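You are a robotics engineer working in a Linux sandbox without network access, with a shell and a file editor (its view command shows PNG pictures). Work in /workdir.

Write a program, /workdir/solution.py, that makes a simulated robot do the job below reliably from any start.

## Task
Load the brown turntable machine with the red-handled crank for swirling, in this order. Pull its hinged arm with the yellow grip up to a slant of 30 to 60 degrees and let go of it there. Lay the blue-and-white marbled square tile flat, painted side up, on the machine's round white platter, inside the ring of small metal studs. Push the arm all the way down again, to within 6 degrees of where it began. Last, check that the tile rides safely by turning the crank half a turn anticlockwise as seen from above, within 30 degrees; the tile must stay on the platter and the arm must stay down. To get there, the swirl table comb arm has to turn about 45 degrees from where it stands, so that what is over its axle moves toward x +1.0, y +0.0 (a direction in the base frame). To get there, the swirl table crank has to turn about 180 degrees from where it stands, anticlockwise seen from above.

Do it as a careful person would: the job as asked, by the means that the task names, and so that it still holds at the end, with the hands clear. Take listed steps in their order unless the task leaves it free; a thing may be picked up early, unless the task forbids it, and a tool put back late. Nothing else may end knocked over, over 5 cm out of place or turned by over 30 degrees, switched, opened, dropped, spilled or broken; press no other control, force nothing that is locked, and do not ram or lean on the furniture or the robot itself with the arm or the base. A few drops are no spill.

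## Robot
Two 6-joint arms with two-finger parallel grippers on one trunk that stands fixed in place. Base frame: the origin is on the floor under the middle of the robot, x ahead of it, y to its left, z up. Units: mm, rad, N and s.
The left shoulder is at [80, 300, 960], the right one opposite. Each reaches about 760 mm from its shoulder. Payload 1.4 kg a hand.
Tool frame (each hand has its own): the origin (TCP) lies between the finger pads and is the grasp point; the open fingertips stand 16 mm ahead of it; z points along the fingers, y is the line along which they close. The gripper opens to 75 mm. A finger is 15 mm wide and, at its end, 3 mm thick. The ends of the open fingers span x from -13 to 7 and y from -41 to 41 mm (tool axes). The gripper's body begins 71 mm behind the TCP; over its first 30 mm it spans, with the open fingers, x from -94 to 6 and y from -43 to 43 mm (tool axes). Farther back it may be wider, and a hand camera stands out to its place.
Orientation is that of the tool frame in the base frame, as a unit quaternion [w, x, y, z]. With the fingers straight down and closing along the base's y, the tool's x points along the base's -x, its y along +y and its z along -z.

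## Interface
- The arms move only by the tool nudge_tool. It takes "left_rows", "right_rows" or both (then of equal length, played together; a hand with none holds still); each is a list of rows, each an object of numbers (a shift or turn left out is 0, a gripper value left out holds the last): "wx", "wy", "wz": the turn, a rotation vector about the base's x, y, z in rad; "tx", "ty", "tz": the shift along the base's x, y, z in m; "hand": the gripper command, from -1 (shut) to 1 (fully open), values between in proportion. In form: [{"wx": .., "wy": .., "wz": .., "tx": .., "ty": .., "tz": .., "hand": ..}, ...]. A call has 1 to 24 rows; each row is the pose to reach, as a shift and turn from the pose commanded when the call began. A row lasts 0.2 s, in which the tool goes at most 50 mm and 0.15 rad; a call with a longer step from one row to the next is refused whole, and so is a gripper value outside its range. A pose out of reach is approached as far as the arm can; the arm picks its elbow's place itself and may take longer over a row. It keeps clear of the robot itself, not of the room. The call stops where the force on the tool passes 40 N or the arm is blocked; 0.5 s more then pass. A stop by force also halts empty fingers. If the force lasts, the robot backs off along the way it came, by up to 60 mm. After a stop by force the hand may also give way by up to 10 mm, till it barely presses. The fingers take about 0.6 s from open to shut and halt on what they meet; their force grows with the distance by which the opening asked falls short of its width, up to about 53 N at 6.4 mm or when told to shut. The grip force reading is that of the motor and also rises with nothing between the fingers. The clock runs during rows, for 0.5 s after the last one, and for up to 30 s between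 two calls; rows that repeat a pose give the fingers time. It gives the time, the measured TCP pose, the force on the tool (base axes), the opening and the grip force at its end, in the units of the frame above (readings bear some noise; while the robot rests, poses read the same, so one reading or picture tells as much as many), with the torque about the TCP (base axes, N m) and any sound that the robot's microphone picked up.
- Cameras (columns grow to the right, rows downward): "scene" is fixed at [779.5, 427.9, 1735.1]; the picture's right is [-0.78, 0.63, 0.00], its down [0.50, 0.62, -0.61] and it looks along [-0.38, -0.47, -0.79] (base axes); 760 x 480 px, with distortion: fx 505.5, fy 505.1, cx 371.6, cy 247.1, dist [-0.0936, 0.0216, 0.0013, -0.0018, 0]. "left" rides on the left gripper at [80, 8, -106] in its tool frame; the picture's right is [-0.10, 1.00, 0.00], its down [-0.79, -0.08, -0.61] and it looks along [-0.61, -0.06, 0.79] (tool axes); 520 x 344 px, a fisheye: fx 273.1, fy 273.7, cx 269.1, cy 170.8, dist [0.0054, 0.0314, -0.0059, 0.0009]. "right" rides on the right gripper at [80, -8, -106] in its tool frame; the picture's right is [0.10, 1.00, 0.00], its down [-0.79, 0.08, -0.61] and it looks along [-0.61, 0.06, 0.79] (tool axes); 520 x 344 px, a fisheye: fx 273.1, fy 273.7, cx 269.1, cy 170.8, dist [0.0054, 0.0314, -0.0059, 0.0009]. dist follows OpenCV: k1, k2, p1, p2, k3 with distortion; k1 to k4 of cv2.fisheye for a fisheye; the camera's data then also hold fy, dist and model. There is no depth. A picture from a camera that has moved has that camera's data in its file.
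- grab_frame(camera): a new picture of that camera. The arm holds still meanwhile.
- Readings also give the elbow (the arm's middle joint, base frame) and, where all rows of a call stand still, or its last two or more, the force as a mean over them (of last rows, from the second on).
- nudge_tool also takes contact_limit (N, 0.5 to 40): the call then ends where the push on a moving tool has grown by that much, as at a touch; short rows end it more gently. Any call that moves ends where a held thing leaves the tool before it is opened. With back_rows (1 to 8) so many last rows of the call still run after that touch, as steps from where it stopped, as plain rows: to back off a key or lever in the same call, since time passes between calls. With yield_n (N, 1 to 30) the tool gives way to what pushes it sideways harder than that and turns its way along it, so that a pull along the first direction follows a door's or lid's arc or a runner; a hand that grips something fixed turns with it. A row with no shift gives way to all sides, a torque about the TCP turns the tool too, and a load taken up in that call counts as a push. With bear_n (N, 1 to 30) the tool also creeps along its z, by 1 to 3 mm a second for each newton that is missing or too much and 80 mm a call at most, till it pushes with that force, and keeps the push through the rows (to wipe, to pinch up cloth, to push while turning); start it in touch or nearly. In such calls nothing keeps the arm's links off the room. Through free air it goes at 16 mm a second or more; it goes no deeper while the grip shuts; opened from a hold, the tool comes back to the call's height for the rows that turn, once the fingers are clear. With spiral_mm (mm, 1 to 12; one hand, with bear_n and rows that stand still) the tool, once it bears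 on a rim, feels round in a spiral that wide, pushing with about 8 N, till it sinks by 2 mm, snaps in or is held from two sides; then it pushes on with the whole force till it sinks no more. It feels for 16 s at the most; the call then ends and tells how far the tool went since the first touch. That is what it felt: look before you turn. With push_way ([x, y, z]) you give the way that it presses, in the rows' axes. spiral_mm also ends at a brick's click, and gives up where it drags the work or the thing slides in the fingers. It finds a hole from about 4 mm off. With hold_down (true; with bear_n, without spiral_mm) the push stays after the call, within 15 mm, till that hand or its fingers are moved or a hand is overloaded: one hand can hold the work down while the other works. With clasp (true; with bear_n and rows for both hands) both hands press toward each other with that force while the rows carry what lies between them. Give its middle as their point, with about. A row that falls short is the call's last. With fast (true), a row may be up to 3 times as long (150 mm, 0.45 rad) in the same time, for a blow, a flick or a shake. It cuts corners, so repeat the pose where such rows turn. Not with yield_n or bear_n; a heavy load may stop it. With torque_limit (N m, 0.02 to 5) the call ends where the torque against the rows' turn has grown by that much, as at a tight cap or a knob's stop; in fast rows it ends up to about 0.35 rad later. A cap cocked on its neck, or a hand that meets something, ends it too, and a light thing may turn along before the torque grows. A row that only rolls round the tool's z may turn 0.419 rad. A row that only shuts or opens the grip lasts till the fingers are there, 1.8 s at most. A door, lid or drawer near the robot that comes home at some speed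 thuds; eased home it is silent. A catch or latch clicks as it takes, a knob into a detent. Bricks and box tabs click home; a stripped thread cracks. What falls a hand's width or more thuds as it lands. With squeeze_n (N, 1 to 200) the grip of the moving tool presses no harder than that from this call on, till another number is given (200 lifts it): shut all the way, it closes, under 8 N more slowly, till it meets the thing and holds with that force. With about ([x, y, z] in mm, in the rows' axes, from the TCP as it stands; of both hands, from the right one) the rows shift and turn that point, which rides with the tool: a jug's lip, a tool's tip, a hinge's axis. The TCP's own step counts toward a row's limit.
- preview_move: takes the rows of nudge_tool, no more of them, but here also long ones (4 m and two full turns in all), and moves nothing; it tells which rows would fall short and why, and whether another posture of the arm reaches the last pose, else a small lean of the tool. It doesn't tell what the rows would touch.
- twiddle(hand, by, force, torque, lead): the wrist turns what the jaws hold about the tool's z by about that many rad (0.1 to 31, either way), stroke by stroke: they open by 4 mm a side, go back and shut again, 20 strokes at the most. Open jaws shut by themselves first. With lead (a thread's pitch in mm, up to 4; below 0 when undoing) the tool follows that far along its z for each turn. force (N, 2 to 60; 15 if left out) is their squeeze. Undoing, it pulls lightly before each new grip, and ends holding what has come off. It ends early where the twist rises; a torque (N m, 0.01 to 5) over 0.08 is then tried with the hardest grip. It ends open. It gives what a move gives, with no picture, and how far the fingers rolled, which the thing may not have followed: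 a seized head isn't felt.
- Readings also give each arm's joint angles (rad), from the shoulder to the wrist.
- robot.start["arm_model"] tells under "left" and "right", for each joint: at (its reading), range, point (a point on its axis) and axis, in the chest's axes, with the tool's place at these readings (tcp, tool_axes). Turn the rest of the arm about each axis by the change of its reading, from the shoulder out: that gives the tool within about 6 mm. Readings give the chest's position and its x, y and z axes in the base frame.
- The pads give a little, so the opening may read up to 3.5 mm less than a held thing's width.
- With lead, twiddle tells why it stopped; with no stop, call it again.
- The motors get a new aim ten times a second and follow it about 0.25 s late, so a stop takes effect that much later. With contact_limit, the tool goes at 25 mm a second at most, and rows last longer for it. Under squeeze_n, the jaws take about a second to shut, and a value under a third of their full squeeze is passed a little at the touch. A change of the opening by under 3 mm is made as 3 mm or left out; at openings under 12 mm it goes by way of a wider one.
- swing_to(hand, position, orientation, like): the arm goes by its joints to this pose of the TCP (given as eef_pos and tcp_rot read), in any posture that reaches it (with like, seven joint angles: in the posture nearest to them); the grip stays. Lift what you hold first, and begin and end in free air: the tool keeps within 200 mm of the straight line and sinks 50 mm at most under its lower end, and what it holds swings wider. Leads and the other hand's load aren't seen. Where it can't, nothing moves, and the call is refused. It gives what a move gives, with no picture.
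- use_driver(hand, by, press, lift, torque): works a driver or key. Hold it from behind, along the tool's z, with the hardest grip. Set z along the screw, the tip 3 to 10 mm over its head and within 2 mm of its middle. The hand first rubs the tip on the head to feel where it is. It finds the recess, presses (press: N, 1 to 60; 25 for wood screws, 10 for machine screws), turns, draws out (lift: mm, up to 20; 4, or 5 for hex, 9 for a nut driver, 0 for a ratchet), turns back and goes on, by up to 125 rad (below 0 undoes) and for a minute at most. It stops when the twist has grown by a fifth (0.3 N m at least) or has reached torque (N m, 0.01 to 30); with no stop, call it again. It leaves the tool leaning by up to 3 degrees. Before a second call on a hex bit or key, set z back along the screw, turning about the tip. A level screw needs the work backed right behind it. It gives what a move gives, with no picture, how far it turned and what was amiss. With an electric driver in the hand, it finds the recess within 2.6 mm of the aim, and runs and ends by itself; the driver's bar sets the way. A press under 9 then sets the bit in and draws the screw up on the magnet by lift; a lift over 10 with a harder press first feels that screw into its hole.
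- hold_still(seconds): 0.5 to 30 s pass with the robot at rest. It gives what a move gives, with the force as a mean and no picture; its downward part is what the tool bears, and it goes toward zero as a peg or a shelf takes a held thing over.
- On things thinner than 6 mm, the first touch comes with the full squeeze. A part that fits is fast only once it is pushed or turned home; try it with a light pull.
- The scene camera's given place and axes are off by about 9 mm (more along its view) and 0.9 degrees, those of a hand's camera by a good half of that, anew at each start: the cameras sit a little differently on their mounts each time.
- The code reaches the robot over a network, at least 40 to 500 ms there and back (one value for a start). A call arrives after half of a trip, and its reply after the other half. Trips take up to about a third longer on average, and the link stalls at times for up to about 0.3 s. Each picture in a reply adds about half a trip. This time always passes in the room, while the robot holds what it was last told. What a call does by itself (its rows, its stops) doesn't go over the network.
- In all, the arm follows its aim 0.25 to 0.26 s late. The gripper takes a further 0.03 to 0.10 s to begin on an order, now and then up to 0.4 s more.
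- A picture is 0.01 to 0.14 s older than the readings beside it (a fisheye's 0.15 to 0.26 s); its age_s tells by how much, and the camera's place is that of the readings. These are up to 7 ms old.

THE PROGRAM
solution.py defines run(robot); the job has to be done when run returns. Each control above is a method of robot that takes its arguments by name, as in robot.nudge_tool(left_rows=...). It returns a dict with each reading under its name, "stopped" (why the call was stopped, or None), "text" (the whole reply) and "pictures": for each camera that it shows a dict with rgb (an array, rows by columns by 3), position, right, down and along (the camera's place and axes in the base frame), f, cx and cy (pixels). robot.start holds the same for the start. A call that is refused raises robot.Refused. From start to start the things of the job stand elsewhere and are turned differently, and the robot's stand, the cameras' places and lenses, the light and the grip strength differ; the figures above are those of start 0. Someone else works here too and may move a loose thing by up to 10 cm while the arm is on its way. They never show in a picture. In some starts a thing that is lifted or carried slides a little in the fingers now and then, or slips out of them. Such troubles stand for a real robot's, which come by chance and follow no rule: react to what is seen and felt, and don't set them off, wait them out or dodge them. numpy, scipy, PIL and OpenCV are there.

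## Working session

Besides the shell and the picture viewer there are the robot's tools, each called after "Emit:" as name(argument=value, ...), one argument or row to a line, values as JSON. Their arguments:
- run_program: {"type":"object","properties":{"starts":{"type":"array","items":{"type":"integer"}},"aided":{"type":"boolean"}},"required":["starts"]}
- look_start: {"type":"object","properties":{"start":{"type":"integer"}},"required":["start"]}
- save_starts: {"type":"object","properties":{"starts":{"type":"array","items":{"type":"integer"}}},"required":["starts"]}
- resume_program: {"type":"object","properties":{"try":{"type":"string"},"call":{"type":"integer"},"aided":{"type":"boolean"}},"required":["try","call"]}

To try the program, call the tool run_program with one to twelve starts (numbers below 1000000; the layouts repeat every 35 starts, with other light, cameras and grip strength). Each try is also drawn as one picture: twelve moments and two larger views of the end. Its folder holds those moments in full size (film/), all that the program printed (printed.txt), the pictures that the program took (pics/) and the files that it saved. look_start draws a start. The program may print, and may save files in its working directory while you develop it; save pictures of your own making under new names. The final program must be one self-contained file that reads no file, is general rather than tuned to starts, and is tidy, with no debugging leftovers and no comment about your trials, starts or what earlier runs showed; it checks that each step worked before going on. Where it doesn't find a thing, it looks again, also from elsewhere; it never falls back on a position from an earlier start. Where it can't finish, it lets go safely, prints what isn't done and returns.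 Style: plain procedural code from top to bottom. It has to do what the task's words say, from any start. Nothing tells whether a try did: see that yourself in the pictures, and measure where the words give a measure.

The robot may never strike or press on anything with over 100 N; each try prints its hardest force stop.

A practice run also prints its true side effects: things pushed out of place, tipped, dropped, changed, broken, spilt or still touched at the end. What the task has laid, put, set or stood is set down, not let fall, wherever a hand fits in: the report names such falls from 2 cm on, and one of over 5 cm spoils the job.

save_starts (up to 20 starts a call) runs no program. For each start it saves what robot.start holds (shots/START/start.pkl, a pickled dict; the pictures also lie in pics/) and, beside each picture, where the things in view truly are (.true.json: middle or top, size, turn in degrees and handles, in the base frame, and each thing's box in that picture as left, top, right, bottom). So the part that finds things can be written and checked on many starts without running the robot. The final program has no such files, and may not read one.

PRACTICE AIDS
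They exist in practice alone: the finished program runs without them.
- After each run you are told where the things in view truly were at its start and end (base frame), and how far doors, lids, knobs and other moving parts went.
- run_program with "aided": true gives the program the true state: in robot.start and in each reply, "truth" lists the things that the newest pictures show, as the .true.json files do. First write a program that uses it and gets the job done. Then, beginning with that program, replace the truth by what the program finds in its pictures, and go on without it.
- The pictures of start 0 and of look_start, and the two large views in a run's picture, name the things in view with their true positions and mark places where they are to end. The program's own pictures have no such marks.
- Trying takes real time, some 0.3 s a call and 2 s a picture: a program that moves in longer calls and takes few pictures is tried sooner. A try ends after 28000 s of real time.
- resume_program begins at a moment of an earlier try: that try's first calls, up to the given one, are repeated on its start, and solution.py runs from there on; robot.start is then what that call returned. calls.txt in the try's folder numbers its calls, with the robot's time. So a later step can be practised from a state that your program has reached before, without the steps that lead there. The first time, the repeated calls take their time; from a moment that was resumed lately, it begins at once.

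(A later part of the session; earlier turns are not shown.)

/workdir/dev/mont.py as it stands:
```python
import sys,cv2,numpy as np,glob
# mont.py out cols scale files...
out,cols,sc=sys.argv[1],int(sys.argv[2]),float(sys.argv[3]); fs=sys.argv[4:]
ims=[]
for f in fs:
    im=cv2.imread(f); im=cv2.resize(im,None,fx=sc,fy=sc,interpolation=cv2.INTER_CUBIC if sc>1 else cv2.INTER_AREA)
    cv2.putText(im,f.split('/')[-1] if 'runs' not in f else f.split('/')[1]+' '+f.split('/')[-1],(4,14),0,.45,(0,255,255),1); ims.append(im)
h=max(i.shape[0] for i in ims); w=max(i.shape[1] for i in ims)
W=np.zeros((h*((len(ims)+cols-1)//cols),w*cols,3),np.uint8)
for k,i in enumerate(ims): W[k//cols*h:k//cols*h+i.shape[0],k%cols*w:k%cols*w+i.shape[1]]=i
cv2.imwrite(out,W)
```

```bash
cd /workdir/dev && cat part2.py && cat wrap.py && cat build.sh && cat lib.py
```

```text
# ---------------------------------------------------------------- moving

def reading(rig, hand):
    w, x, y, z = rig["now"][hand + "_tcp_rot"]
    return frame(Rotation.from_quat([x, y, z, w]).as_matrix(), rig["now"][hand + "_eef_pos"])


def corrected(rig, hand, read):
    """A pose reading as the tool's true pose in the machine's frame."""
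    pose, error = np.linalg.inv(rig["machine"]) @ read, rig[hand]["error"]
    return frame(error[:3, :3] @ pose[:3, :3], pose[:3, 3] + error[:3, 3])


def where(rig, hand):
    return corrected(rig, hand, reading(rig, hand))


def between(first, last, share):
    spin = Rotation.from_matrix(last[:3, :3] @ first[:3, :3].T).as_rotvec()
    return frame(Rotation.from_rotvec(spin * share).as_matrix() @ first[:3, :3],
                 first[:3, 3] + (last[:3, 3] - first[:3, 3]) * share)


def subdivided(first, poses, step):
    path = [first]
    for last in poses:
        first = path[-1]
        angle = Rotation.from_matrix(last[:3, :3] @ first[:3, :3].T).magnitude()
        count = int(np.ceil(max(np.linalg.norm(last[:3, 3] - first[:3, 3]) / step, angle / 0.11, 1)))
        path += [between(first, last, (i + 1) / count) for i in range(count)]
    return path[1:]


def as_rows(rig, hand, path):
    """Poses in the machine's frame as shifts and turns from where the hand is."""
    now, error, machine = reading(rig, hand), rig[hand]["error"], rig["machine"]
    rows = []
    for pose in path:
        read = machine @ frame(error[:3, :3].T @ pose[:3, :3], pose[:3, 3] - error[:3, 3])
        spin = Rotation.from_matrix(read[:3, :3] @ now[:3, :3].T).as_rotvec()
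        values = np.concatenate([(read[:3, 3] - now[:3, 3]) / 1000, spin])
        rows.append(dict(zip(("tx", "ty", "tz", "wx", "wy", "wz"), values.tolist())))
    return rows


def nudge(rig, hand, rows, **options):
    rig["now"] = rig["robot"].nudge_tool(**{hand + "_rows": rows}, **options)
    return rig["now"]["stopped"]


def move(rig, hand, poses, step=32.0, **options):
    """Go through poses in straight lines; gives the reason if the robot stopped on the way."""
    while poses:
        path = subdivided(where(rig, hand), poses, step)
        stopped = nudge(rig, hand, as_rows(rig, hand, path[:24]), **options)
        if stopped:
            return stopped
        poses = path[24:]
    return None


def travel(rig, hand, poses, step=32.0, within=None):
    """Move through free air and, with `within`, close up on the last pose to so many mm."""
    stopped = move(rig, hand, poses, step)
    for _ in range(4 if within else 0):
        if stopped or np.linalg.norm(where(rig, hand)[:3, 3] - poses[-1][:3, 3]) < within:
            break
        stopped = move(rig, hand, poses[-1:])
    if stopped:
        raise Trouble(f"the {hand} hand was stopped on its way ({stopped})")
    if np.linalg.norm(where(rig, hand)[:3, 3] - poses[-1][:3, 3]) > 30:
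        raise Trouble(f"the {hand} hand cannot reach where it has to go")


def set_fingers(rig, hand, opening, squeeze=200):
    """Open or shut the fingers; gives the opening that they came to."""
    nudge(rig, hand, [{"hand": 2 * opening / FULL_OPENING - 1}] * 2, squeeze_n=squeeze)
    return gap(rig, hand)


def gap(rig, hand):
    return rig["now"][hand + "_finger_gap"]


def steepest_pitch(rig, hand, positions, heading, pitches):
    """The first of the pitches at which the hand reaches all the positions."""
    for pitch in pitches:
        rows = as_rows(rig, hand, [aim(position, heading, pitch) for position in positions])
        if "every row is in reach" in rig["robot"].preview_move(**{hand + "_rows": rows})["text"]:
            return pitch
    return pitches[-1]


def heading_to(rig, hand, position):
    return bearing(position - carry(np.linalg.inv(rig["machine"]), SHOULDER[hand]))


# ---------------------------------------------------------------- looking

def take_view(rig, hand):
    """A picture from a hand at rest; those with open fingers also calibrate the camera's mount."""
    rig["now"] = rig["robot"].hold_still(seconds=0.5)
    picture = rig["robot"].grab_frame(camera=hand)["pictures"][hand]
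    view, own = make_view(picture), rig[hand]
    if gap(rig, hand) > FULL_OPENING - 2 and len(own["shots"]) < 6:
        own["shots"].append(picture["rgb"].max(2))
        light = np.minimum(np.max(own["shots"], axis=0) / 130, 1)
        tool, _, share = fit_outline(view, light, finger_outline, np.linalg.inv(own["given mount"]),
                                     own["given mount"][:3, 3], [0.005] * 3 + [4] * 3, (20, 14, 8, 5, 3, 3))
        if share > 0.5:
            own["mount"] = np.linalg.inv(tool)
    view["read"] = camera_pose(picture) @ np.linalg.inv(own["given mount"])
    view["eye"] = corrected(rig, hand, view["read"]) @ own["mount"]
    view["clear"] = clear_of_fingers(view, own["mount"], gap(rig, hand))
    return view


def look(rig, hand):
    """Take a view and, where it shows enough of the machine, correct the hand's pose by it."""
    view, own = take_view(rig, hand), rig[hand]
    guess, centre = np.linalg.inv(view["eye"]), corrected(rig, hand, view["read"])[:3, 3]
    spread, reaches = [0.015] * 3 + [4] * 3, (14, 10, 6, 4, 3)
    if not own["located"]:
        steps = np.arange(-14, 15, 2)
        turns = turn("xyz", [(a, b, c) for a in steps for b in steps for c in steps[4:-4]])
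        guess = best_machine_pose(view, np.array([frame(t, np.zeros(3)) for t in turns]) @ guess)
        spread, reaches = [0.08] * 3 + [30] * 3, (24, 18) + reaches
    pose, agree, share = fit_outline(view, view["brown"], machine_outline, guess, centre, spread, reaches)
    view["fitted"] = agree >= (35 if own["located"] else 65) and share > 0.45
    if view["fitted"]:
        view["eye"] = np.linalg.inv(pose)
        true = view["eye"] @ np.linalg.inv(own["mount"])
        read = np.linalg.inv(rig["machine"]) @ view["read"]
        own["error"] = frame(true[:3, :3] @ read[:3, :3].T, true[:3, 3] - read[:3, 3])
        own["located"] = True
    note(rig, "look", hand, agree, round(share, 2), "rot", np.degrees(Rotation.from_matrix(own["error"][:3, :3]).as_rotvec()), "pos", own["error"][:3, 3], "mount", own["mount"][:3, 3])
    return view


def look_from_above(rig):
    """A view from the scene camera, located against the machine; None if that isn't in sight."""
    view = make_view(rig["robot"].grab_frame(camera="scene")["pictures"]["scene"])
    return view if find_machine(view) is not None else None


def lookout(hand, number=0):
    """Poses, clear above everything, from which a hand sees the whole machine."""
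    sign = 1 if hand == "left" else -1
    x, y, z, heading, pitch = [(-150, 120, 130, -20, 60), (-140, 60, 135, -5, 62), (-165, 150, 140, -35, 58)][number]
    return aim((x, sign * y - 25 * (hand == "right"), z), sign * heading, pitch)


def survey(rig, hand, find):
    """Look from one lookout after another, then with the scene camera, till `find` has a result."""
    for number in range(3):
        travel(rig, hand, [lookout(hand, number)])
        view = look(rig, hand)
        result = find(view) if view["fitted"] else None
        if result is not None:
            return result
    view = look_from_above(rig)
    return find(view) if view and rig[hand]["located"] else None


def raise_hand(rig, hand):
    """Bring a hand from where it starts, in front of the bench, up to where it can go over it."""
    x, y, z = where(rig, hand)[:3, 3]
    x, z = min(x - 10, BENCH_EDGE - 50), max(z, 90)
    travel(rig, hand, [aim((x, y, z), 0, 82)])
    take_view(rig, hand)
    travel(rig, hand, [aim((x, np.clip(y, -200, 170), 125), 0, 70)])
    take_view(rig, hand)


def close_in(rig, hand, colour, place, angle):
    """Correct the hand's position by where it sees the grip that it is about to take."""
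    seen = find_grip(take_view(rig, hand), colour, place, [angle])
    note(rig, "close_in", seen)
    if seen is not None:
        rig[hand]["error"][:3, 3] -= seen[1]


# ---------------------------------------------------------------- the comb arm

def comb_angle(rig):
    seen = survey(rig, "left", lambda view: find_grip(view, "yellow", comb_grip, np.arange(-4, 96, 0.5)))
    note(rig, "comb", seen)
    if seen is None:
        raise Trouble("the comb arm's yellow grip is not in sight")
    return seen[0]


def comb_hold(rig, angle, back=0.0):
    """Tool pose on the yellow grip, `back` mm short of it; the grip pivots between the pads."""
    axis = turn("y", angle) @ UP
    heading = 0.4 * heading_to(rig, "left", comb_grip(0))
    ahead = aim(np.zeros(3), heading, np.interp(angle, [0, 45], [27, 7]))[:3, 2]
    closing = unit(np.cross(axis, ahead))
    return frame(np.column_stack([np.cross(closing, ahead), closing, ahead]),
                 comb_grip(angle) + 3 * axis - back * ahead)


def swing_comb(rig, start, goal):
    """Take the yellow grip at one angle, swing the arm to another and let go."""
    travel(rig, "left", [comb_hold(rig, start, 55)], within=3)
    close_in(rig, "left", "yellow", comb_grip, start)
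    travel(rig, "left", [comb_hold(rig, start)], step=15, within=2)
    if 12 < set_fingers(rig, "left", 0, squeeze=12) < 32:
        move(rig, "left", [comb_hold(rig, angle) for angle in np.linspace(start, goal, 21)[1:]])
    set_fingers(rig, "left", FULL_OPENING)
    held = where(rig, "left")
    travel(rig, "left", [shifted(held, -70 * held[:3, 2])], step=20)


def set_comb(rig, goal, lowest, highest):
    angle = comb_angle(rig)
    for _ in range(4):
        if lowest <= angle <= highest:
            return
        swing_comb(rig, angle, goal)
        angle = comb_angle(rig)
    if not lowest <= angle <= highest:
        raise Trouble(f"the comb arm stays at {angle:.0f} degrees")


# ---------------------------------------------------------------- the tile

def see_tile(rig, pose):
    travel(rig, "left", [pose])
    tile = find_tile(look(rig, "left"))
    note(rig, "tile", None if tile is None else (tile[:3, 3], Rotation.from_matrix(tile[:3, :3]).as_euler("xyz", degrees=True)))
    return tile


def draw_tile_out(rig, tile):
    """Put the fingertips behind the tile and draw it part way over the bench's edge."""
    x, y, _ = tile[:3, 3]
    behind, end = x + TILE_SIDE / 2 + 14, BENCH_EDGE - 30 + TILE_SIDE + 4
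    pitch = steepest_pitch(rig, "left", [(behind + 10, y, 20), (behind + 10, y, BENCH_Z + TIP)], 0, (76, 68, 60, 52))
    def tips(x, z):
        return aim((x, y - 3, z), 0, pitch, point=(6, 0, TIP))
    set_fingers(rig, "left", 28)
    travel(rig, "left", [tips(behind, 10), tips(behind, BENCH_Z + 12)], step=20, within=2)
    move(rig, "left", [tips(behind, BENCH_Z - 1)], step=3)
    move(rig, "left", [tips(end, BENCH_Z)], step=5)
    take_view(rig, "left")
    travel(rig, "left", [tips(end + 8, BENCH_Z + 5), tips(end + 8, 20)], step=15)
    set_fingers(rig, "left", FULL_OPENING)


HOLD_PITCH = 40.0


def under_edge(edge, heading, depth, opening=FULL_OPENING, pitch=HOLD_PITCH):
    """Tool pose with the lower finger's pad at a tile's edge, its tip `depth` mm beyond it."""
    return aim(edge, heading, pitch, 90, point=(-7, -opening / 2, TIP - depth))


def lift_tile(rig, tile, depth):
    """Hook the lower finger under the tile's near edge, tip the tile up and shut the fingers."""
    heading = bearing(tile[:3, 0])
    ahead = turn("z", heading)[:, 0]
    near, far = carry(tile, [(-TILE_SIDE / 2, 0, -TILE_THICK / 2), (TILE_SIDE / 2, 0, -TILE_THICK / 2)])
    start = near - 9 * UP
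    travel(rig, "left", [under_edge(start - 38 * ahead + 40 * UP, heading, depth),
                         under_edge(start - 38 * ahead, heading, depth)], step=20)
    travel(rig, "left", [under_edge(start, heading, depth)], step=8, within=1.5)
    take_view(rig, "left")
    arc = [far + TILE_SIDE * (np.sin(a) * UP - np.cos(a) * ahead) for a in np.radians(np.linspace(0, 27, 10))]
    move(rig, "left", [under_edge(edge, heading, depth) for edge in arc], step=6)
    take_view(rig, "left")
    return 2.5 < set_fingers(rig, "left", 0) < 11


def lay_tile(rig, depth):
    heading = 0.5 * heading_to(rig, "left", np.zeros(3))
    ahead = turn("z", heading)[:, 0]
    far_edge = (-7, -TILE_THICK / 2, TIP - depth + TILE_SIDE)
    held = where(rig, "left")
    x, y, _ = carry(held, far_edge)
    travel(rig, "left", [shifted(held, (26 - carry(held, far_edge)[2]) * UP)], step=12)
    take_view(rig, "left")
    travel(rig, "left", [aim((x + 10, 110, 26), heading, HOLD_PITCH, 90, far_edge),
                         aim(54 * ahead + 26 * UP, heading, HOLD_PITCH, 90, far_edge)], step=20, within=3)
    look(rig, "left")
    rig["robot"].grab_frame(camera="scene")
    move(rig, "left", [aim(54 * ahead, heading, HOLD_PITCH, 90, far_edge)], step=4)
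    set_fingers(rig, "left", FULL_OPENING)
    rig["robot"].grab_frame(camera="scene")
    rest = -44 * ahead + (depth * np.sin(np.radians(HOLD_PITCH)) + 2) * UP
    move(rig, "left", [under_edge(rest, heading, depth)], step=4)
    take_view(rig, "left")
    move(rig, "left", [under_edge(rest - 40 * ahead, heading, depth)], step=4)
    take_view(rig, "left")
    travel(rig, "left", [under_edge(rest - 50 * ahead + 60 * UP, heading, depth)], step=15)


def load_tile(rig):
    tile = see_tile(rig, aim((-175, 205, 70), 0, 78))
    draw_tile_out(rig, tile)
    travel(rig, "left", [aim((-215, 190, 90), 0, 55)])
    travel(rig, "left", [aim((-230, 200, 80), 0, 45, 90)])
    tile = see_tile(rig, aim((-250, 220, 30), 0, 45, 90))
    overhang = BENCH_EDGE - tile[0, 3] + TILE_SIDE / 2
    depth = float(np.clip((overhang - 6) / np.cos(np.radians(HOLD_PITCH)), 22, 32))
    if not lift_tile(rig, tile, depth):
        raise Trouble("missed")
    lay_tile(rig, depth)
    tile = survey(rig, "left", find_tile)
    note(rig, "laid", tile)


# ---------------------------------------------------------------- the crank

def crank_angle(rig):
    seen = survey(rig, "right", lambda view: find_grip(view, "red", crank_grip, np.arange(-60, 300)))
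    note(rig, "crank", seen)
    if seen is None:
        raise Trouble("the crank's red handle is not in sight")
    return seen[0]


def turn_crank(rig, start, goal):
    heading = heading_to(rig, "right", CRANK_AXLE)
    pitch = steepest_pitch(rig, "right", [crank_grip(a) + (15, 8, 40) for a in (0, 90, 135, 180)], heading, (65, 58, 51, 44))
    def hold(angle, lift=0.0):
        return aim(crank_grip(angle) + (5 + lift) * UP, heading, pitch)
    travel(rig, "right", [shifted(hold(start, 20), -45 * hold(start)[:3, 2])], within=3)
    close_in(rig, "right", "red", crank_grip, start)
    travel(rig, "right", [hold(start)], step=15, within=2)
    if 10 < set_fingers(rig, "right", 0, squeeze=8) < 30:
        for part in np.linspace(start, goal, 25)[1:].reshape(4, 6):
            move(rig, "right", [hold(angle) for angle in part])
            take_view(rig, "right")
    set_fingers(rig, "right", 50)
    travel(rig, "right", [shifted(where(rig, "right"), 50 * UP)], step=15)
    set_fingers(rig, "right", FULL_OPENING)


# ---------------------------------------------------------------- the job

def set_up(robot):
    rig = {"robot": robot, "now": robot.start}
    rig["machine"] = find_machine(make_view(robot.start["pictures"]["scene"]))
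    for hand in ("left", "right"):
        picture = robot.start["pictures"][hand]
        mount = np.linalg.inv(reading(rig, hand)) @ camera_pose(picture)
        rig[hand] = {"given mount": mount, "mount": mount, "shots": [picture["rgb"].max(2)],
                     "error": np.eye(4), "located": False}
    return rig


def run(robot):
    rig = set_up(robot)
    raise_hand(rig, "left")
    set_comb(rig, 45, 36, 55)
    load_tile(rig)
    set_comb(rig, -1.5, -5, 2.5)
    raise_hand(rig, "right")
    start = crank_angle(rig)
    turn_crank(rig, start, start + 180)
    crank_angle(rig)


# ---- development wrapper
np.set_printoptions(precision=1, suppress=True, linewidth=200)
_LOG = []
def note(rig, *a):
    _LOG.append("   # " + " ".join(str(x) for x in a).replace("\n", " "))
class _Spy:
    def __init__(s, r):
        s.r = r; s.start = r.start; s.Refused = r.Refused; s.n = 0; s.rig = None; s.rec = []
    def __getattr__(s, name):
        def call(**k):
            import inspect
            out = getattr(s.r, name)(**k); s.n += 1
            who = "/".join(f.function for f in inspect.stack(0)[1:7] if f.function not in ("nudge", "run", "_run", "<lambda>", "<module>"))[:44]
            if name == "nudge_tool":
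                h = "left" if "left_rows" in k else "right"; rows = k[h + "_rows"]; l = rows[-1]
                s.rig["now"] = out
                p = where(s.rig, h); far = [a for a in out if "reach" in a]
                _LOG.append("%3d %5.1f %s %-44s n%2d d%s -> %s F%s gap %.1f %.0fN %s %s" % (s.n, out["clock"], h[0], who, len(rows), np.array([l.get(a, 0) * 1000 for a in ("tx", "ty", "tz")]), p[:3, 3], np.array(out[h + "_force"]), out[h + "_finger_gap"], out[h + "_grasp_force"], out["stopped"] or "", out[far[0]] if far else ""))
            elif name == "grab_frame":
                t = {x["name"]: x for x in out.get("truth") or []}
                if t and "swirl table platter top" in t: s.P = np.array(t["swirl table platter top"]["top"])
                tl = t.get("ceramic tile")
                _LOG.append("%3d pic %s %s" % (s.n, k["camera"], "" if not t else "TRUE tile %s comb %s crank %s" % (tl and (np.array(tl["centre"]) - s.P, tl["yaw"], tl["tilt"]), t.get("swirl table comb arm", {}).get("now"), t.get("swirl table crank", {}).get("now"))))
            return out
        return call
_run, _set_up, _take = run, set_up, take_view
def set_up(robot):
    rig = _set_up(robot); robot.rig = rig; note(rig, "machine", rig["machine"][:3, 3]); return rig
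def run(robot):
    spy = _Spy(robot)
    try:
        _run(spy)
    except Exception as e:
        import traceback
        _LOG.append(traceback.format_exc()); print("EXC", repr(e))
    finally:
        open("log.txt", "w").write("\n".join(_LOG) + "\n")
cd /workdir/dev; cat part1.py part2.py wrap.py > ../solution.py; python3 -c "import ast;ast.parse(open('/workdir/solution.py').read())"
import json,pickle,numpy as np,cv2
from scipy.spatial.transform import Rotation as Rot
from scipy.optimize import least_squares
np.set_printoptions(precision=2,suppress=True,linewidth=170)
def start(s): return pickle.load(open(f'/workdir/shots/{s}/start.pkl','rb'))
def truth(s): return {x['name']:x for x in json.load(open(f'/workdir/shots/{s}/pics/000_scene.true.json'))['things']}
def loadpic(p):
    c=json.load(open(p[:-4]+'.json'))
    for k in ['position','right','down','along','dist']: c[k]=np.array(c[k],float)
    c['rgb']=cv2.imread(p)[:,:,::-1].copy()
    return c
def camR(c):
    M=np.array([c['right'],c['down'],c['along']]).T
    u,s,v=np.linalg.svd(M); return u@v
def projc(c,X):
    X=np.atleast_2d(X); k=c['dist']
    if c['model']=='fisheye':
        r=np.hypot(X[:,0],X[:,1])+1e-9; th=np.arctan2(r,X[:,2]); t2=th*th
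        d=th*(1+t2*(k[0]+t2*(k[1]+t2*(k[2]+t2*k[3]))))
        x,y=X[:,0]/r*d,X[:,1]/r*d
    else:
        a,b=X[:,0]/X[:,2],X[:,1]/X[:,2]; r2=a*a+b*b
        g=1+r2*(k[0]+r2*(k[1]+r2*k[4]))
        x=a*g+2*k[2]*a*b+k[3]*(r2+2*a*a); y=b*g+k[2]*(r2+2*b*b)+2*k[3]*a*b
    return np.c_[c['f']*x+c['cx'],c['fy']*y+c['cy']]
def proj(c,X,R=None,t=None):
    R=camR(c) if R is None else R; t=c['position'] if t is None else t
    return projc(c,(np.atleast_2d(X)-t)@R)
def rayc(c,uv):
    uv=np.atleast_2d(uv).astype(float); K=np.array([[c['f'],0,c['cx']],[0,c['fy'],c['cy']],[0,0,1]])
    if c['model']=='fisheye': n=cv2.fisheye.undistortPoints(uv[:,None],K,c['dist'][:4])[:,0]
    else: n=cv2.undistortPoints(uv[:,None],K,c['dist'])[:,0]
    d=np.c_[n,np.ones(len(n))]; return d/np.linalg.norm(d,axis=1)[:,None]
def onz(c,uv,z,R=None,t=None):
    R=camR(c) if R is None else R; t=c['position'] if t is None else t
    d=rayc(c,uv)@R.T; return t+d*((z-t[2])/d[:,2])[:,None]
MODEL=start(0)['arm_model']
J=[0,1,3,4,5,6]
def fk(h,q,pts=False):
    m=MODEL[h]; R=np.eye(3); t=np.array([0,0,960.]); P=[]
    for j,a in zip(J,q):
        p=np.array(m['point'][j]); ax=np.array(m['axis'][j]); ax=ax/np.linalg.norm(ax)
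        P.append(R@p+t)
        r=Rot.from_rotvec(ax*(a-m['at'][j])).as_matrix()
        t=t+R@(p-r@p); R=R@r
    out=R@np.array(m['tcp'])+t, R@np.array(m['tool_axes']).T
    return (*out,np.array(P)) if pts else out
def ik(h,p,R,q0=None):
    m=MODEL[h]; rg=np.array(m['range'])[J]
    q0=np.array(m['at'])[J] if q0 is None else np.clip(q0,rg[:,0]+1e-3,rg[:,1]-1e-3)
    def f(q):
        a,b=fk(h,q); return np.r_[a-p,200*Rot.from_matrix(b@R.T).as_rotvec()]
    r=least_squares(f,q0,bounds=(rg[:,0],rg[:,1]))
    return r.x,np.linalg.norm(r.fun)
def tool(az,pitch,roll=0):
    "az: heading deg, pitch: deg below level, roll about tool z"
    return (Rot.from_euler('z',az,degrees=True)*Rot.from_euler('y',pitch+90,degrees=True)*Rot.from_euler('z',roll,degrees=True)).as_matrix()
```

Emit:
run_program(
  starts=[0],
  aided=true,
)

```text
start 0: the program ran to its end; ended at 204 s after 149 calls; force stops 0; side effects: none; picture: runs/005_start0/film.png
truly, at the start (base frame, mm): swirl table comb arm middle [666.0, 50.0, 982.0], turned to -0.0 degrees (shut 0.0, open 95.0); ceramic tile middle [467.0, 270.0, 887.0], turned -180.0 degrees; swirl table platter top top [610.0, 50.0, 925.0], turned -90.0 degrees; swirl table crank middle [510.0, -181.0, 935.0], turned to 0.0 degrees (shut 0.0, open 360.0); spin art machine power switch middle [408.0, 430.0, 943.0], turned to -0.0 degrees (shut 0.0, open 50.0); spin art machine speed dial middle [409.0, 550.0, 948.0], turned to 0.0 degrees (shut 0.0, open 120.0); tilt table deck middle [618.0, -500.0, 1008.0], turned to 0.0 degrees (shut 0.0, open 28.0); swirl table platter middle [610.0, 50.0, 919.0], turned to 0.0 degrees (shut 0.0, open 360.0)
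truly, at the end (base frame, mm): swirl table comb arm middle [667.0, 50.0, 987.0], turned to 2.4 degrees (shut 0.0, open 95.0); ceramic tile middle [622.0, 65.0, 928.0], turned -106.0 degrees; swirl table platter top top [610.0, 50.0, 925.0], turned -2.0 degrees; swirl table crank middle [511.0, -163.0, 935.0], turned to 175.8 degrees (shut 0.0, open 360.0); swirl table platter middle [610.0, 50.0, 919.0], turned to 87.9 degrees (shut 0.0, open 360.0); spin art machine power switch middle [408.0, 430.0, 943.0], turned to -0.0 degrees (shut 0.0, open 50.0); spin art machine speed dial middle [409.0, 550.0, 948.0], turned to 0.0 degrees (shut 0.0, open 120.0); spin art machine lid middle [644.0, 549.0, 1076.0], turned to -0.0 degrees (shut 0.0, open 100.0); spin art machine platter middle [650.0, 550.0, 1033.0], turned to 0.0 degrees (shut 0.0, open 360.0); tilt table deck middle [618.0, -500.0, 1008.0], turned to 0.0 degrees (shut 0.0, open 28.0)
truly, parts that move: swirl table comb arm turns from 0 (shut) to 95 (open) degrees: -0 at the start, -0 to 39.3 on the way, 2.4 at the end; swirl table crank turns from 0 (shut) to 360 (open) degrees: 0 at the start, 0 to 175.8 on the way, 175.8 at the end; spin art machine power switch turns from 0 (shut) to 50 (open) degrees: -0 at the start, -0 to -0 on the way, -0 at the end; spin art machine speed dial turns from 0 (shut) to 120 (open) degrees: 0 at the start, 0 to 0 on the way, 0 at the end; tilt table deck turns from 0 (shut) to 28 (open) degrees: 0 at the start, 0 to 0 on the way, 0 at the end; swirl table platter turns from 0 (shut) to 360 (open) degrees: 0 at the start, 0 to 87.9 on the way, 87.9 at the end; spin art machine lid turns from 0 (shut) to 100 (open) degrees: -0 at the start, -0 to -0 on the way, -0 at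 the end; spin art machine platter turns from 0 (shut) to 360 (open) degrees: 0 at the start, 0 to 0 on the way, 0 at the end
```

```bash
cd /workdir && cat runs/005_start0/log.txt; ls runs/005_start0/pics | head -80 | tr '\n' ' '
```

```text
   # machine [580.7  52.3 923.3]
  1   1.8 l move/travel/raise_hand                       n 4 d[-10.    0.2 124.5] -> [-291.9  240.6   86.5] F[-0.9 -0.3 -2.7] gap 75.1 0N  
  3 pic left TRUE tile (array([-143.,  220.,  -38.]), -180.0, 0) comb -0.0 crank 0.0
  4   4.6 l move/travel/raise_hand                       n 3 d[  0.4 -71.1  38.2] -> [-292.4  170.   123.7] F[1.1 0.3 1. ] gap 75.1 0N  
  6 pic left TRUE tile (array([-143.,  220.,  -38.]), -180.0, 0) comb -0.0 crank 0.0
  7   7.8 l move/travel/survey/comb_angle/set_comb       n 5 d[141.6 -52.2   6.3] -> [-152.6  121.6  133. ] F[-7.4  1.8 -4.5] gap 75.1 0N  
  9 pic left TRUE tile (array([-143.,  220.,  -38.]), -180.0, 0) comb -0.0 crank 0.0
   # look left 127 0.71 rot [ 0.2 -3.4 -1.6] pos [-32.1   0.9   7.1] mount [ 71.3   8.2 -95.1]
   # comb (-1.0, array([-0.1, -0.1,  0. ]))
 10  11.2 l move/travel/swing_comb/set_comb              n 6 d[ 126.1 -115.7  -38.7] -> [-53.1   7.9 105.2] F[-6.5  4.3 -2.5] gap 75.1 0N  
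 11  12.1 l move/travel/swing_comb/set_comb              n 1 d[-3.6  0.9 -3.5] -> [-53.1   8.  101.3] F[ 2.5 -1.4  1.9] gap 75.1 0N  
 12  13.0 l move/travel/swing_comb/set_comb              n 1 d[-3.6  0.8  0.4] -> [-55.6   8.4  96.6] F[ 3.5 -1.8  0.8] gap 75.1 0N  
 13  14.1 l move/travel/swing_comb/set_comb              n 1 d[-1.1  0.4  5.1] -> [-56.9   8.4  98.3] F[ 6.1 -3.7  0.7] gap 75.1 0N  
 14  15.0 l move/travel/swing_comb/set_comb              n 1 d[0.2 0.4 3.4] -> [-57.1   9.8 103.1] F[ 6.8 -3.4  1.5] gap 75.1 0N  
 16 pic left TRUE tile (array([-143.,  220.,  -38.]), -180.0, 0) comb -0.0 crank 0.0
   # close_in (-1.0, array([ 0.7,  3. , -0.2]))
 17  18.0 l move/travel/swing_comb/set_comb              n 4 d[ 49.4  -7.3 -26.4] -> [-15.3   1.2  81.9] F[-6.5  2.5 -1.5] gap 75.1 0N  
 18  18.9 l move/travel/swing_comb/set_comb              n 1 d[ 6.8 -1.3 -5.2] -> [-8.6 -1.2 78.6] F[-6.1  3.  -2.1] gap 75.1 0N  
 19  19.8 l move/travel/swing_comb/set_comb              n 1 d[ 0.2  1.2 -1.9] -> [-7.5  0.1 78.8] F[-3.   1.   0.7] gap 75.1 0N  
 20  20.7 l move/travel/swing_comb/set_comb              n 1 d[-1.  -0.1 -2.1] -> [-6.1 -0.3 77.1] F[-9.4  3.9 -2.6] gap 75.1 0N  
 21  21.6 l move/travel/swing_comb/set_comb              n 1 d[-2.3  0.4 -0.4] -> [-6.  -0.3 77.1] F[ 1.3 -1.9  0.3] gap 75.1 0N  
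 22  26.3 l set_fingers/swing_comb/set_comb              n 2 d[0 0 0] -> [-6.1  1.2 75.8] F[-4.4  1.1  0.3] gap 21.5 15N  
 23  31.0 l move/swing_comb/set_comb                     n20 d[ 73.6  -2.4 128.6] -> [ 60.5   1.2 186.3] F[ 4.6 -1.7  2. ] gap 21.5 10N  
 24  32.5 l set_fingers/swing_comb/set_comb              n 2 d[0 0 0] -> [ 64.6  -0.8 196.7] F[-0.1 -0.3  0.3] gap 75.1 0N  
 25  34.0 l move/travel/swing_comb/set_comb              n 4 d[-68.   13.2  10.1] -> [  1.9  11.2 205.1] F[ 6.  -1.7  2.9] gap 75.1 0N  
 26  36.5 l move/travel/survey/comb_angle/set_comb       n 9 d[-150.1  111.3  -75.1] -> [-154.8  119.3  139.8] F[ 2.2 -1.9  1.6] gap 75.1 0N  
 28 pic left TRUE tile (array([-143.,  220.,  -38.]), -180.0, 0) comb 39.3 crank 0.0
   # look left 125 0.71 rot [ 0.4 -3.3 -1.6] pos [-31.    0.1   7.3] mount [ 71.3   8.3 -95. ]
   # comb (39.5, array([-0.7, -1.3,  0.1]))
 29  39.7 l move/travel/see_tile/load_tile               n 5 d[-20.7  84.  -69.4] -> [-171.1  201.6   73.9] F[-3.6 -0.3 -1.5] gap 75.1 0N  
 31 pic left TRUE tile (array([-143.,  220.,  -38.]), -180.0, 0) comb 39.3 crank 0.0
   # look left 103 0.74 rot [ 0.4 -3.3 -1.6] pos [-28.7   2.3   3.6] mount [ 71.3   8.3 -95. ]
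   # tile (array([-143.9,  220.4,  -37.3]), array([-0.9,  1. , -0.1]))
 33  42.8 l set_fingers/draw_tile_out/load_tile          n 2 d[0 0 0] -> [-169.3  204.2   69.5] F[ 0.3 -0.8  1.4] gap 28.1 0N  
 34  45.3 l move/travel/draw_tile_out/load_tile          n 9 d[ 91.5  11.8 -85.5] -> [-80.1 217.9 -24.1] F[12.6 -0.8  2.4] gap 28.1 0N  
 35  46.2 l move/travel/draw_tile_out/load_tile          n 1 d[ 2.1 -0.5  8.1] -> [-80.2 218.3 -20.8] F[ 3.9 -0.3 -0.2] gap 28.1 0N  
 36  47.1 l move/travel/draw_tile_out/load_tile          n 1 d[ 2.2 -0.9  4.8] -> [-77.4 218.3 -15.1] F[-0.9  0.6 -1.7] gap 28.1 0N  
 37  48.8 l move/draw_tile_out/load_tile                 n 5 d[ -0.6  -0.8 -13.9] -> [-76.7 218.3 -24.5] F[11.9 -1.   3.7] gap 28.1 0N  
 38  52.3 l move/draw_tile_out/load_tile                 n14 d[-67.4   0.3  -3.5] -> [-129.9  219.2  -25.5] F[ 5.8 -0.7  1.7] gap 28.1 0N  
 40 pic left TRUE tile (array([-182.,  222.,  -38.]), 180.0, 0) comb 39.3 crank 0.0
 41  55.4 l move/travel/draw_tile_out/load_tile          n 5 d[-6.2 -1.7 62.6] -> [-151.5  217.5   29.5] F[-3.4  0.6 -2.6] gap 28.1 0N  
 42  56.9 l set_fingers/draw_tile_out/load_tile          n 2 d[0 0 0] -> [-151.4  217.3   30.6] F[ 0.1  0.5 -1.3] gap 74.7 0N  
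 43  58.4 l move/travel/load_tile                        n 4 d[-64.1 -26.2  59.4] -> [-211.5  188.1   94.7] F[ 6.1 -0.5  3.1] gap 74.7 0N  
 44  62.1 l move/travel/load_tile                        n15 d[-18.3  12.2 -14.7] -> [-230.2  203.1   80.5] F[ 5.  -2.7  2.8] gap 74.7 0N  
 45  63.3 l move/travel/see_tile/load_tile               n 2 d[-19.5  17.2 -50.5] -> [-251.   217.6   29.4] F[-2.2  1.2  0.1] gap 74.7 0N  
 47 pic left TRUE tile (array([-198.,  222.,  -39.]), 180.0, 5) comb 39.3 crank 0.0
   # look left 62 0.56 rot [-0.4 -3.1 -1.7] pos [-32.8   3.5   8.1] mount [ 71.3   8.3 -95. ]
   # tile (array([-197.3,  221.4,  -40.9]), array([-0. , -4.7, -0.5]))
 48  66.4 l move/travel/lift_tile/load_tile              n 4 d[  3.6   9.7 -70.1] -> [-251.2  226.3  -36. ] F[-3.   1.3  2.2] gap 74.7 0N  
 49  68.1 l move/travel/lift_tile/load_tile              n 5 d[37.6  1.6 -0.3] -> [-218.4  231.6  -39.3] F[-3.8  0.8  0.7] gap 74.7 0N  
 50  69.0 l move/travel/lift_tile/load_tile              n 1 d[ 4.7 -3.2  3. ] -> [-212.7  229.3  -34.9] F[-2.4  0.2 -1. ] gap 74.7 0N  
 51  69.9 l move/travel/lift_tile/load_tile              n 1 d[-0.9 -0.8 -1.4] -> [-212.3  228.7  -35.1] F[-3.2  1.7  0.6] gap 74.7 0N  
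 52  70.8 l move/travel/lift_tile/load_tile              n 1 d[-1.3 -0.2 -1.2] -> [-211.1  228.5  -35.3] F[ 2.5 -2.  -0.7] gap 74.7 0N  
 53  71.7 l move/travel/lift_tile/load_tile              n 1 d[-2.5  0.1 -1. ] -> [-213.4  227.6  -37.5] F[1.  0.6 0.5] gap 74.7 0N  
 55 pic left TRUE tile (array([-198.,  222.,  -39.]), 180.0, 5) comb 39.3 crank 0.0
 56  76.5 l move/lift_tile/load_tile                     n13 d[10.3  0.6 63.8] -> [-207.8  229.9   19.2] F[-1.8 -0.4 -2. ] gap 74.7 0N  
 58 pic left TRUE tile (array([-190.,  221.,  -19.]), 180.0, 22) comb 39.3 crank 0.0
 59  79.6 l set_fingers/lift_tile/load_tile              n 2 d[0 0 0] -> [-205.5  229.7   22.2] F[-0.8 -0.8 -0.7] gap 6.7 53N  
 60  81.5 l move/travel/lay_tile/load_tile               n 6 d[ 0.  -0.  64.1] -> [-209.2  230.4   79. ] F[-0.7  0.6 -3.8] gap 6.7 53N  
 62 pic left TRUE tile (array([-175.,  221.,   49.]), 179.0, 42) comb 39.3 crank 0.0
 63  87.3 l move/travel/lay_tile/load_tile               n18 d[ 196.1 -224.3    6.3] -> [-9.4 11.2 88.8] F[-10.    7.3  -4.4] gap 6.7 53N  
 64  88.2 l move/travel/lay_tile/load_tile               n 1 d[-0.1 -1.9 -3.4] -> [-8.7  9.6 85.4] F[-10.6   6.8  -4.1] gap 6.7 53N  
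 66 pic left TRUE tile (array([ 22., -12.,  54.]), 166.0, 41) comb 39.3 crank 0.0
   # look left 28 0.68 rot [-0.4 -3.1 -1.7] pos [-32.8   3.5   8.1] mount [ 71.3   8.3 -95. ]
 67 pic scene TRUE tile (array([ 22., -12.,  54.]), 166.0, 41) comb 39.3 crank 0.0
 68  92.1 l move/lay_tile/load_tile                      n 7 d[ -0.8  -0.3 -26.3] -> [-8.3  6.9 66.2] F[-0.6 -0.3  1. ] gap 6.7 53N  
 69  93.6 l set_fingers/lay_tile/load_tile               n 2 d[0 0 0] -> [-8.2  7.  66.4] F[0.4 0.1 1.3] gap 74.7 0N  
 70 pic scene TRUE tile (array([ 14., -12.,  20.]), 167.0, 20) comb 39.3 crank 0.0
 71  96.0 l move/lay_tile/load_tile                      n 7 d[ -0.9   2.3 -25.4] -> [-8.2  8.4 46.2] F[-0.2 -0.8  1.2] gap 74.7 0N  
 73 pic left TRUE tile (array([ 15., -12.,  10.]), 167.0, 8) comb 39.3 crank 0.0
 74 100.3 l move/lay_tile/load_tile                      n11 d[-39.7  10.3  -5.1] -> [-39.1  15.7  42.9] F[ 6.3 -2.6  2. ] gap 74.7 0N  
 76 pic left TRUE tile (array([ 15., -11.,   3.]), 167.0, 0) comb 39.3 crank 0.0
 77 103.5 l move/travel/lay_tile/load_tile               n 5 d[-18.6   4.8  58.1] -> [-62.9  23.3  84.8] F[-2.7  2.3 -4.3] gap 74.7 0N  
 78 107.0 l move/travel/survey/load_tile                 n14 d[-85.5  98.1  45.2] -> [-149.2  117.9  135.4] F[ 1.7 -0.1 -1.5] gap 74.7 0N  
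 80 pic left TRUE tile (array([ 15., -11.,   3.]), 167.0, 0) comb 39.3 crank 0.0
   # look left 122 0.73 rot [ 0.3 -3.4 -1.8] pos [-30.9  -0.5   6.1] mount [ 71.3   8.3 -95. ]
   # laid [[  1.    0.2  -0.   22.1]  [ -0.2   1.    0.  -15.6]  [  0.   -0.    1.   -0.4]  [  0.    0.    0.    1. ]]
 81 109.4 l move/travel/survey/comb_angle/set_comb       n 1 d[-2.5  6.  -3.4] -> [-152.1  120.8  131.1] F[ 5.8 -2.8  3.7] gap 74.7 0N  
 83 pic left TRUE tile (array([ 15., -11.,   3.]), 167.0, 0) comb 39.3 crank 0.0
   # look left 122 0.73 rot [ 0.4 -3.3 -1.8] pos [-30.6   0.    6.5] mount [ 71.3   8.3 -95. ]
   # comb (39.0, array([-0.2, -0.2,  0.6]))
 84 113.5 l move/travel/swing_comb/set_comb              n 9 d[ 148.8 -114.1   69.8] -> [ -2.7   9.5 208.6] F[-6.8  4.5 -3.1] gap 74.7 0N  
 85 114.4 l move/travel/swing_comb/set_comb              n 1 d[ 1.5  0.2 -7.5] -> [ -1.1   9.5 205. ] F[-1.7  0.6  0.2] gap 74.7 0N  
 86 115.3 l move/travel/swing_comb/set_comb              n 1 d[-0.1  0.2 -3.9] -> [ -1.5   9.  200.2] F[-0.3  0.8  0.9] gap 74.7 0N  
 88 pic left TRUE tile (array([ 15., -11.,   3.]), 167.0, 0) comb 39.3 crank 0.0
   # close_in (39.0, array([ 1.1,  2.6, -2.3]))
 89 118.3 l move/travel/swing_comb/set_comb              n 4 d[ 54.5  -7.5 -10.6] -> [ 51.4   0.6 190.4] F[-10.8   4.7  -3.4] gap 74.7 0N  
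 90 123.0 l set_fingers/swing_comb/set_comb              n 2 d[0 0 0] -> [ 52.8   2.  190.6] F[-6.3  1.2  0.8] gap 21.5 15N  
 91 127.7 l move/swing_comb/set_comb                     n20 d[ -61.5   -1.  -115.5] -> [-6.9 -0.4 95.5] F[-2.8  0.8  3.6] gap 21.5 15N  
 92 129.2 l set_fingers/swing_comb/set_comb              n 2 d[0 0 0] -> [-8.9 -0.6 84.4] F[-2.2  2.1  1.7] gap 74.7 0N  
 93 130.7 l move/travel/swing_comb/set_comb              n 4 d[-61.6  12.2  30.9] -> [-66.3   9.7 100.2] F[ 5.3 -2.3 -0.1] gap 74.7 0N  
 94 132.6 l move/travel/survey/comb_angle/set_comb       n 6 d[-81.9 111.7  29.8] -> [-157.5  121.2  134.2] F[-8.3  0.4 -5.6] gap 74.7 0N  
 96 pic left TRUE tile (array([ 15., -11.,   3.]), 167.0, 0) comb 4.1 crank 0.0
   # look left 115 0.68 rot [ 0.4 -3.3 -1.7] pos [-31.    0.5   7. ] mount [ 71.3   8.3 -95. ]
   # comb (3.5, array([-0.2, -0.2, -0.2]))
 97 136.1 l move/travel/swing_comb/set_comb              n 6 d[ 100.1 -117.1  -17.5] -> [-51.4   7.9 118. ] F[-0.2  1.8  1.9] gap 74.7 0N  
 98 137.0 l move/travel/swing_comb/set_comb              n 1 d[-3.3  1.1 -2.9] -> [-53.4   9.6 107.2] F[ 4.8 -2.7  3.4] gap 74.7 0N  
 99 137.9 l move/travel/swing_comb/set_comb              n 1 d[-1.4 -0.7  7.9] -> [-54.5   8.9 107.5] F[ 1.6  0.7 -1.7] gap 74.7 0N  
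100 138.8 l move/travel/swing_comb/set_comb              n 1 d[-0.2 -0.   7.6] -> [-55.2   9.  116. ] F[-0.4  0.  -2.7] gap 74.7 0N  
102 pic left TRUE tile (array([ 15., -11.,   3.]), 167.0, 0) comb 4.1 crank 0.0
   # close_in (3.5, array([ 0.4,  1.9, -1.8]))
103 141.7 l move/travel/swing_comb/set_comb              n 4 d[ 49.6  -7.9 -26.3] -> [ -9.2  -0.4 100.5] F[-8.2  4.  -3. ] gap 74.7 0N  
104 142.6 l move/travel/swing_comb/set_comb              n 1 d[ 3.3  0.3 -9. ] -> [-6.9 -0.6 90.8] F[-6.3  3.  -0.8] gap 74.7 0N  
105 147.5 l set_fingers/swing_comb/set_comb              n 2 d[0 0 0] -> [-4.6  1.2 92.7] F[-2.7  2.3  0.4] gap 21.5 16N  
106 152.2 l move/swing_comb/set_comb                     n20 d[ -4.1  -1.1 -17.6] -> [-6.1 -0.1 87.9] F[ 0.1 -0.4  2.7] gap 21.5 16N  
107 153.7 l set_fingers/swing_comb/set_comb              n 2 d[0 0 0] -> [-7.5 -0.8 81. ] F[-0.9 -0.2  0.6] gap 75.1 0N  
108 155.2 l move/travel/swing_comb/set_comb              n 4 d[-61.5  12.6  31. ] -> [-64.9   9.  101.9] F[ 8.3 -3.9  0.9] gap 75.1 0N  
109 157.1 l move/travel/survey/comb_angle/set_comb       n 6 d[-83.2 112.4  28.1] -> [-155.6  118.5  135.6] F[ 0.1 -0.7  0.7] gap 75.1 0N  
111 pic left TRUE tile (array([ 15., -11.,   3.]), 167.0, 0) comb 2.4 crank 0.0
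   # look left 122 0.7 rot [ 0.3 -3.3 -1.6] pos [-31.1  -0.1   7.1] mount [ 71.3   8.3 -95. ]
   # comb (1.5, array([-0.2, -0.4,  0.2]))
112 160.3 r move/travel/raise_hand                       n 5 d[-10.    0.2 128.9] -> [-278.6 -357.1   87.5] F[ 1.3  0.5 -2.7] gap 75.1 0N  
114 pic right TRUE tile (array([ 15., -11.,   3.]), 167.0, 0) comb 2.4 crank 0.0
115 163.7 r move/travel/raise_hand                       n 6 d[  2.7 157.3  37.2] -> [-280.8 -198.7  126.5] F[-3.5 -4.6 -5.2] gap 75.1 0N  
117 pic right TRUE tile (array([ 15., -11.,   3.]), 167.0, 0) comb 2.4 crank 0.0
118 167.0 r move/travel/survey/crank_angle               n 5 d[131.7  51.4   3.4] -> [-150.3 -146.7  130.8] F[0.2 1.  1.6] gap 75.1 0N  
120 pic right TRUE tile (array([ 15., -11.,   3.]), 167.0, 0) comb 2.4 crank 0.0
   # look right 112 0.64 rot [-3.3 -0.8  1.1] pos [-35.1   4.9   2.1] mount [  85.   -12.  -107.8]
   # crank (-1.0, array([-0.1,  0.8, -0.5]))
123 170.7 r move/travel/turn_crank                       n 5 d[  59.9 -134.   -40.6] -> [-121.2 -273.9   98.3] F[-2.4  0.   1.2] gap 75.1 0N  
124 171.6 r move/travel/turn_crank                       n 1 d[-2.1 -1.  -6.1] -> [-123.5 -274.5   90. ] F[ 0.5 -0.8  1.4] gap 75.1 0N  
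126 pic right TRUE tile (array([ 15., -11.,   3.]), 167.0, 0) comb 2.4 crank 0.0
   # close_in (-1.0, array([0.9, 2.1, 2.4]))
127 174.6 r move/travel/turn_crank                       n 4 d[ 23.7   9.  -53.5] -> [ -98.8 -268.4   37. ] F[ 1.6 -0.3  1.8] gap 75.1 0N  
128 175.5 r move/travel/turn_crank                       n 1 d[-1.9  1.4 -3. ] -> [-100.  -267.3   27.1] F[3.7 0.  1.7] gap 75.1 0N  
129 176.4 r move/travel/turn_crank                       n 1 d[-0.7  0.3  6.9] -> [-103.  -266.8   26.8] F[-5.5 -1.4 -2.8] gap 75.1 0N  
130 177.3 r move/travel/turn_crank                       n 1 d[ 2.3 -0.3  7.2] -> [-101.2 -267.    32.3] F[-3.6 -1.4 -3.5] gap 75.1 0N  
131 182.5 r set_fingers/turn_crank                       n 2 d[0 0 0] -> [ -99.9 -266.6   35.1] F[ 1.1 -0.4 -0.1] gap 21.8 11N  
132 184.3 r move/turn_crank                              n 6 d[31.4 11.7 -1.1] -> [ -89.3 -263.3   34.1] F[-14.1  -3.7  -0.3] gap 21.8 10N  
134 pic right TRUE tile (array([ 16., -10.,   3.]), 172.0, 0) comb 2.4 crank 10.8
135 187.7 r move/turn_crank                              n 6 d[34.8 39.9 -0.3] -> [ -45.5 -228.7   35.1] F[-7.5 -4.9  0. ] gap 19.6 6N  
137 pic right TRUE tile (array([19.,  0.,  3.]), -158.0, 0) comb 2.4 crank 71.2
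138 192.2 r move/turn_crank                              n 6 d[-21.6  38.2  -1.2] -> [ -43.  -188.6   38.7] F[0.4 0.1 0.7] gap 16.6 9N stopped in row 6 (right hand): the held thing left the tool; the commanded pose is now the measured one 
140 pic right TRUE tile (array([17.,  8.,  3.]), -132.0, 0) comb 2.4 crank 122.7
141 195.8 r move/turn_crank                              n 6 d[-56.   12.7  -4.7] -> [ -73.6 -168.2   47.9] F[-0.6  0.  -0.5] gap 0.0 12N stopped in row 6 (right hand): the held thing left the tool; the commanded pose is now the measured one 
143 pic right TRUE tile (array([12., 15.,  3.]), -106.0, 0) comb 2.4 crank 175.8
144 198.8 r set_fingers/turn_crank                       n 2 d[0 0 0] -> [ -76.1 -169.6   46.5] F[-1.3 -0.5 -0.4] gap 50.0 0N  
145 200.3 r move/travel/turn_crank                       n 4 d[ 0.  0. 50.] -> [ -76.6 -169.7   99.6] F[-8.  -2.3 -3.7] gap 50.0 0N  
146 201.7 r set_fingers/turn_crank                       n 2 d[0 0 0] -> [ -76.6 -169.6   99.8] F[-4.3 -1.3 -2.2] gap 75.1 0N  
147 202.9 r move/travel/survey/crank_angle               n 3 d[-73.   25.8  30.2] -> [-147.  -144.9  118.8] F[-0.1 -0.9 -2.1] gap 75.1 0N  
149 pic right TRUE tile (array([12., 15.,  3.]), -106.0, 0) comb 2.4 crank 175.8
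   # look right 104 0.6 rot [-3.2 -0.6  1. ] pos [-33.9   2.7   0.2] mount [  85.   -12.  -107.8]
   # crank (178.0, array([0.1, 0.4, 0.1]))
000_left.json 000_left.png 000_right.json 000_right.png 000_scene.json 000_scene.png 003_left.json 003_left.png 007_left.json 007_left.png 010_left.json 010_left.png 018_left.json 018_left.png 034_left.json 034_left.png 037_left.json 037_left.png 048_left.json 048_left.png 057_left.json 057_left.png 066_left.json 066_left.png 070_left.json 070_left.png 075_left.json 075_left.png 080_left.json 080_left.png 081_scene.json 081_scene.png 084_scene.json 084_scene.png 087_left.json 087_left.png 091_left.json 091_left.png 096_left.json 096_left.png 099_left.json 099_left.png 105_left.json 105_left.png 115_left.json 115_left.png 122_left.json 122_left.png 133_left.json 133_left.png 136_right.json 136_right.png 139_right.json 139_right.png 143_right.json 143_right.png 149_right.json 149_right.png 158_right.json 158_right.png 162_right.json 162_right.png 165_right.json 165_right.png 169_right.json 169_right.png 175_right.json 175_right.png 
```

View /workdir/runs/005_start0/film.png

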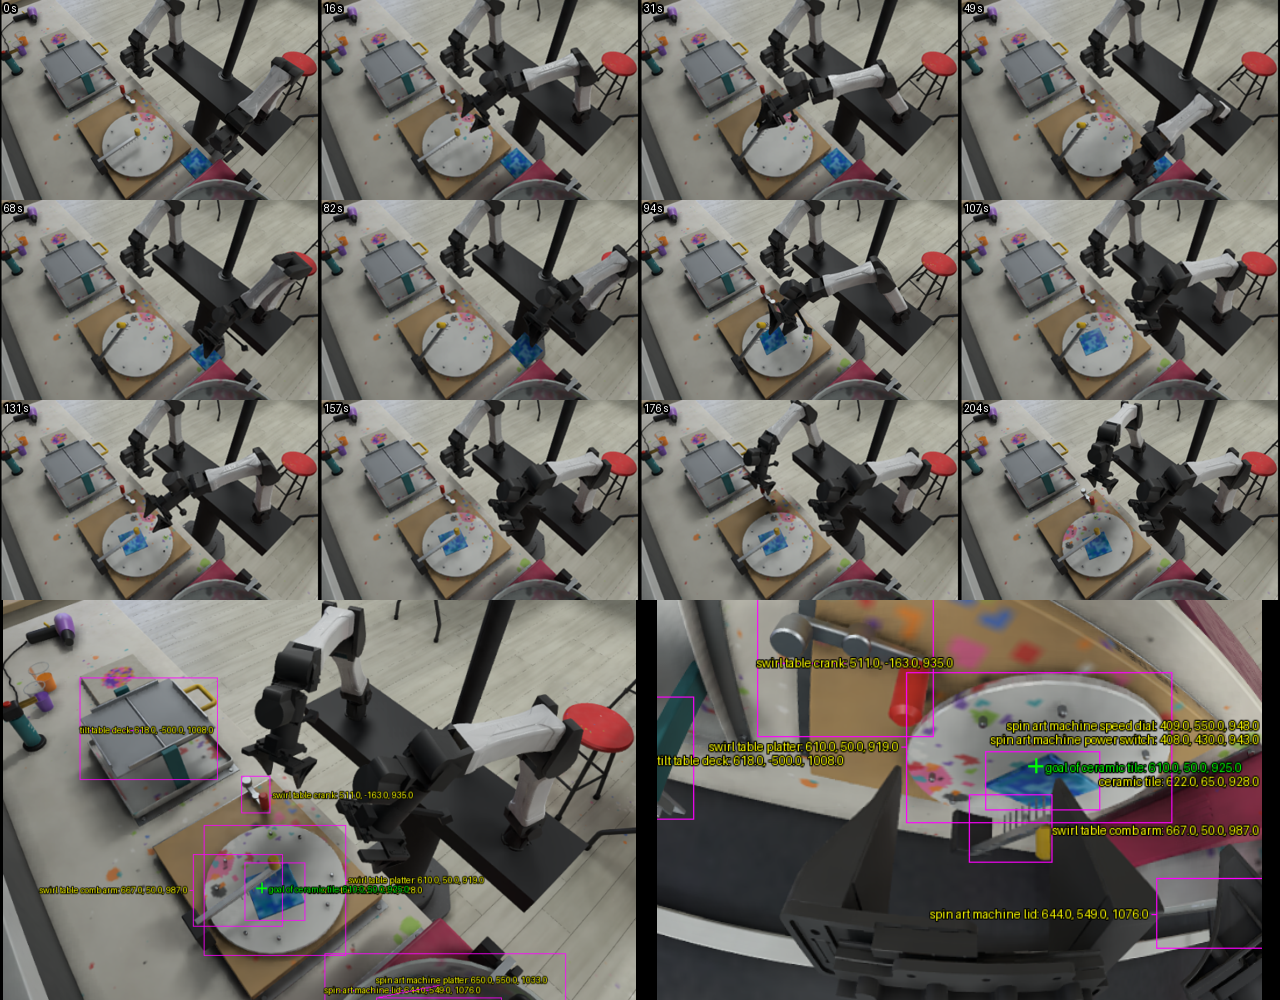

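```bash
cd /workdir/runs/005_start0/pics && python3 /workdir/dev/mont.py /tmp/m1.png 3 0.9 149_right.png 158_right.png 162_right.png 165_right.png 169_right.png 175_right.png && python3 /workdir/dev/mont.py /tmp/m2.png 3 0.9 037_left.png 048_left.png 057_left.png 066_left.png 070_left.png 075_left.png 080_left.png 087_left.png 091_left.png 096_left.png 105_left.png 018_left.png; tail -5 ../calls.txt
```

```text
145 200.3 s nudge_tool
146 201.7 s nudge_tool
147 202.9 s nudge_tool
148 204.1 s hold_still
149 204.3 s grab_frame
```

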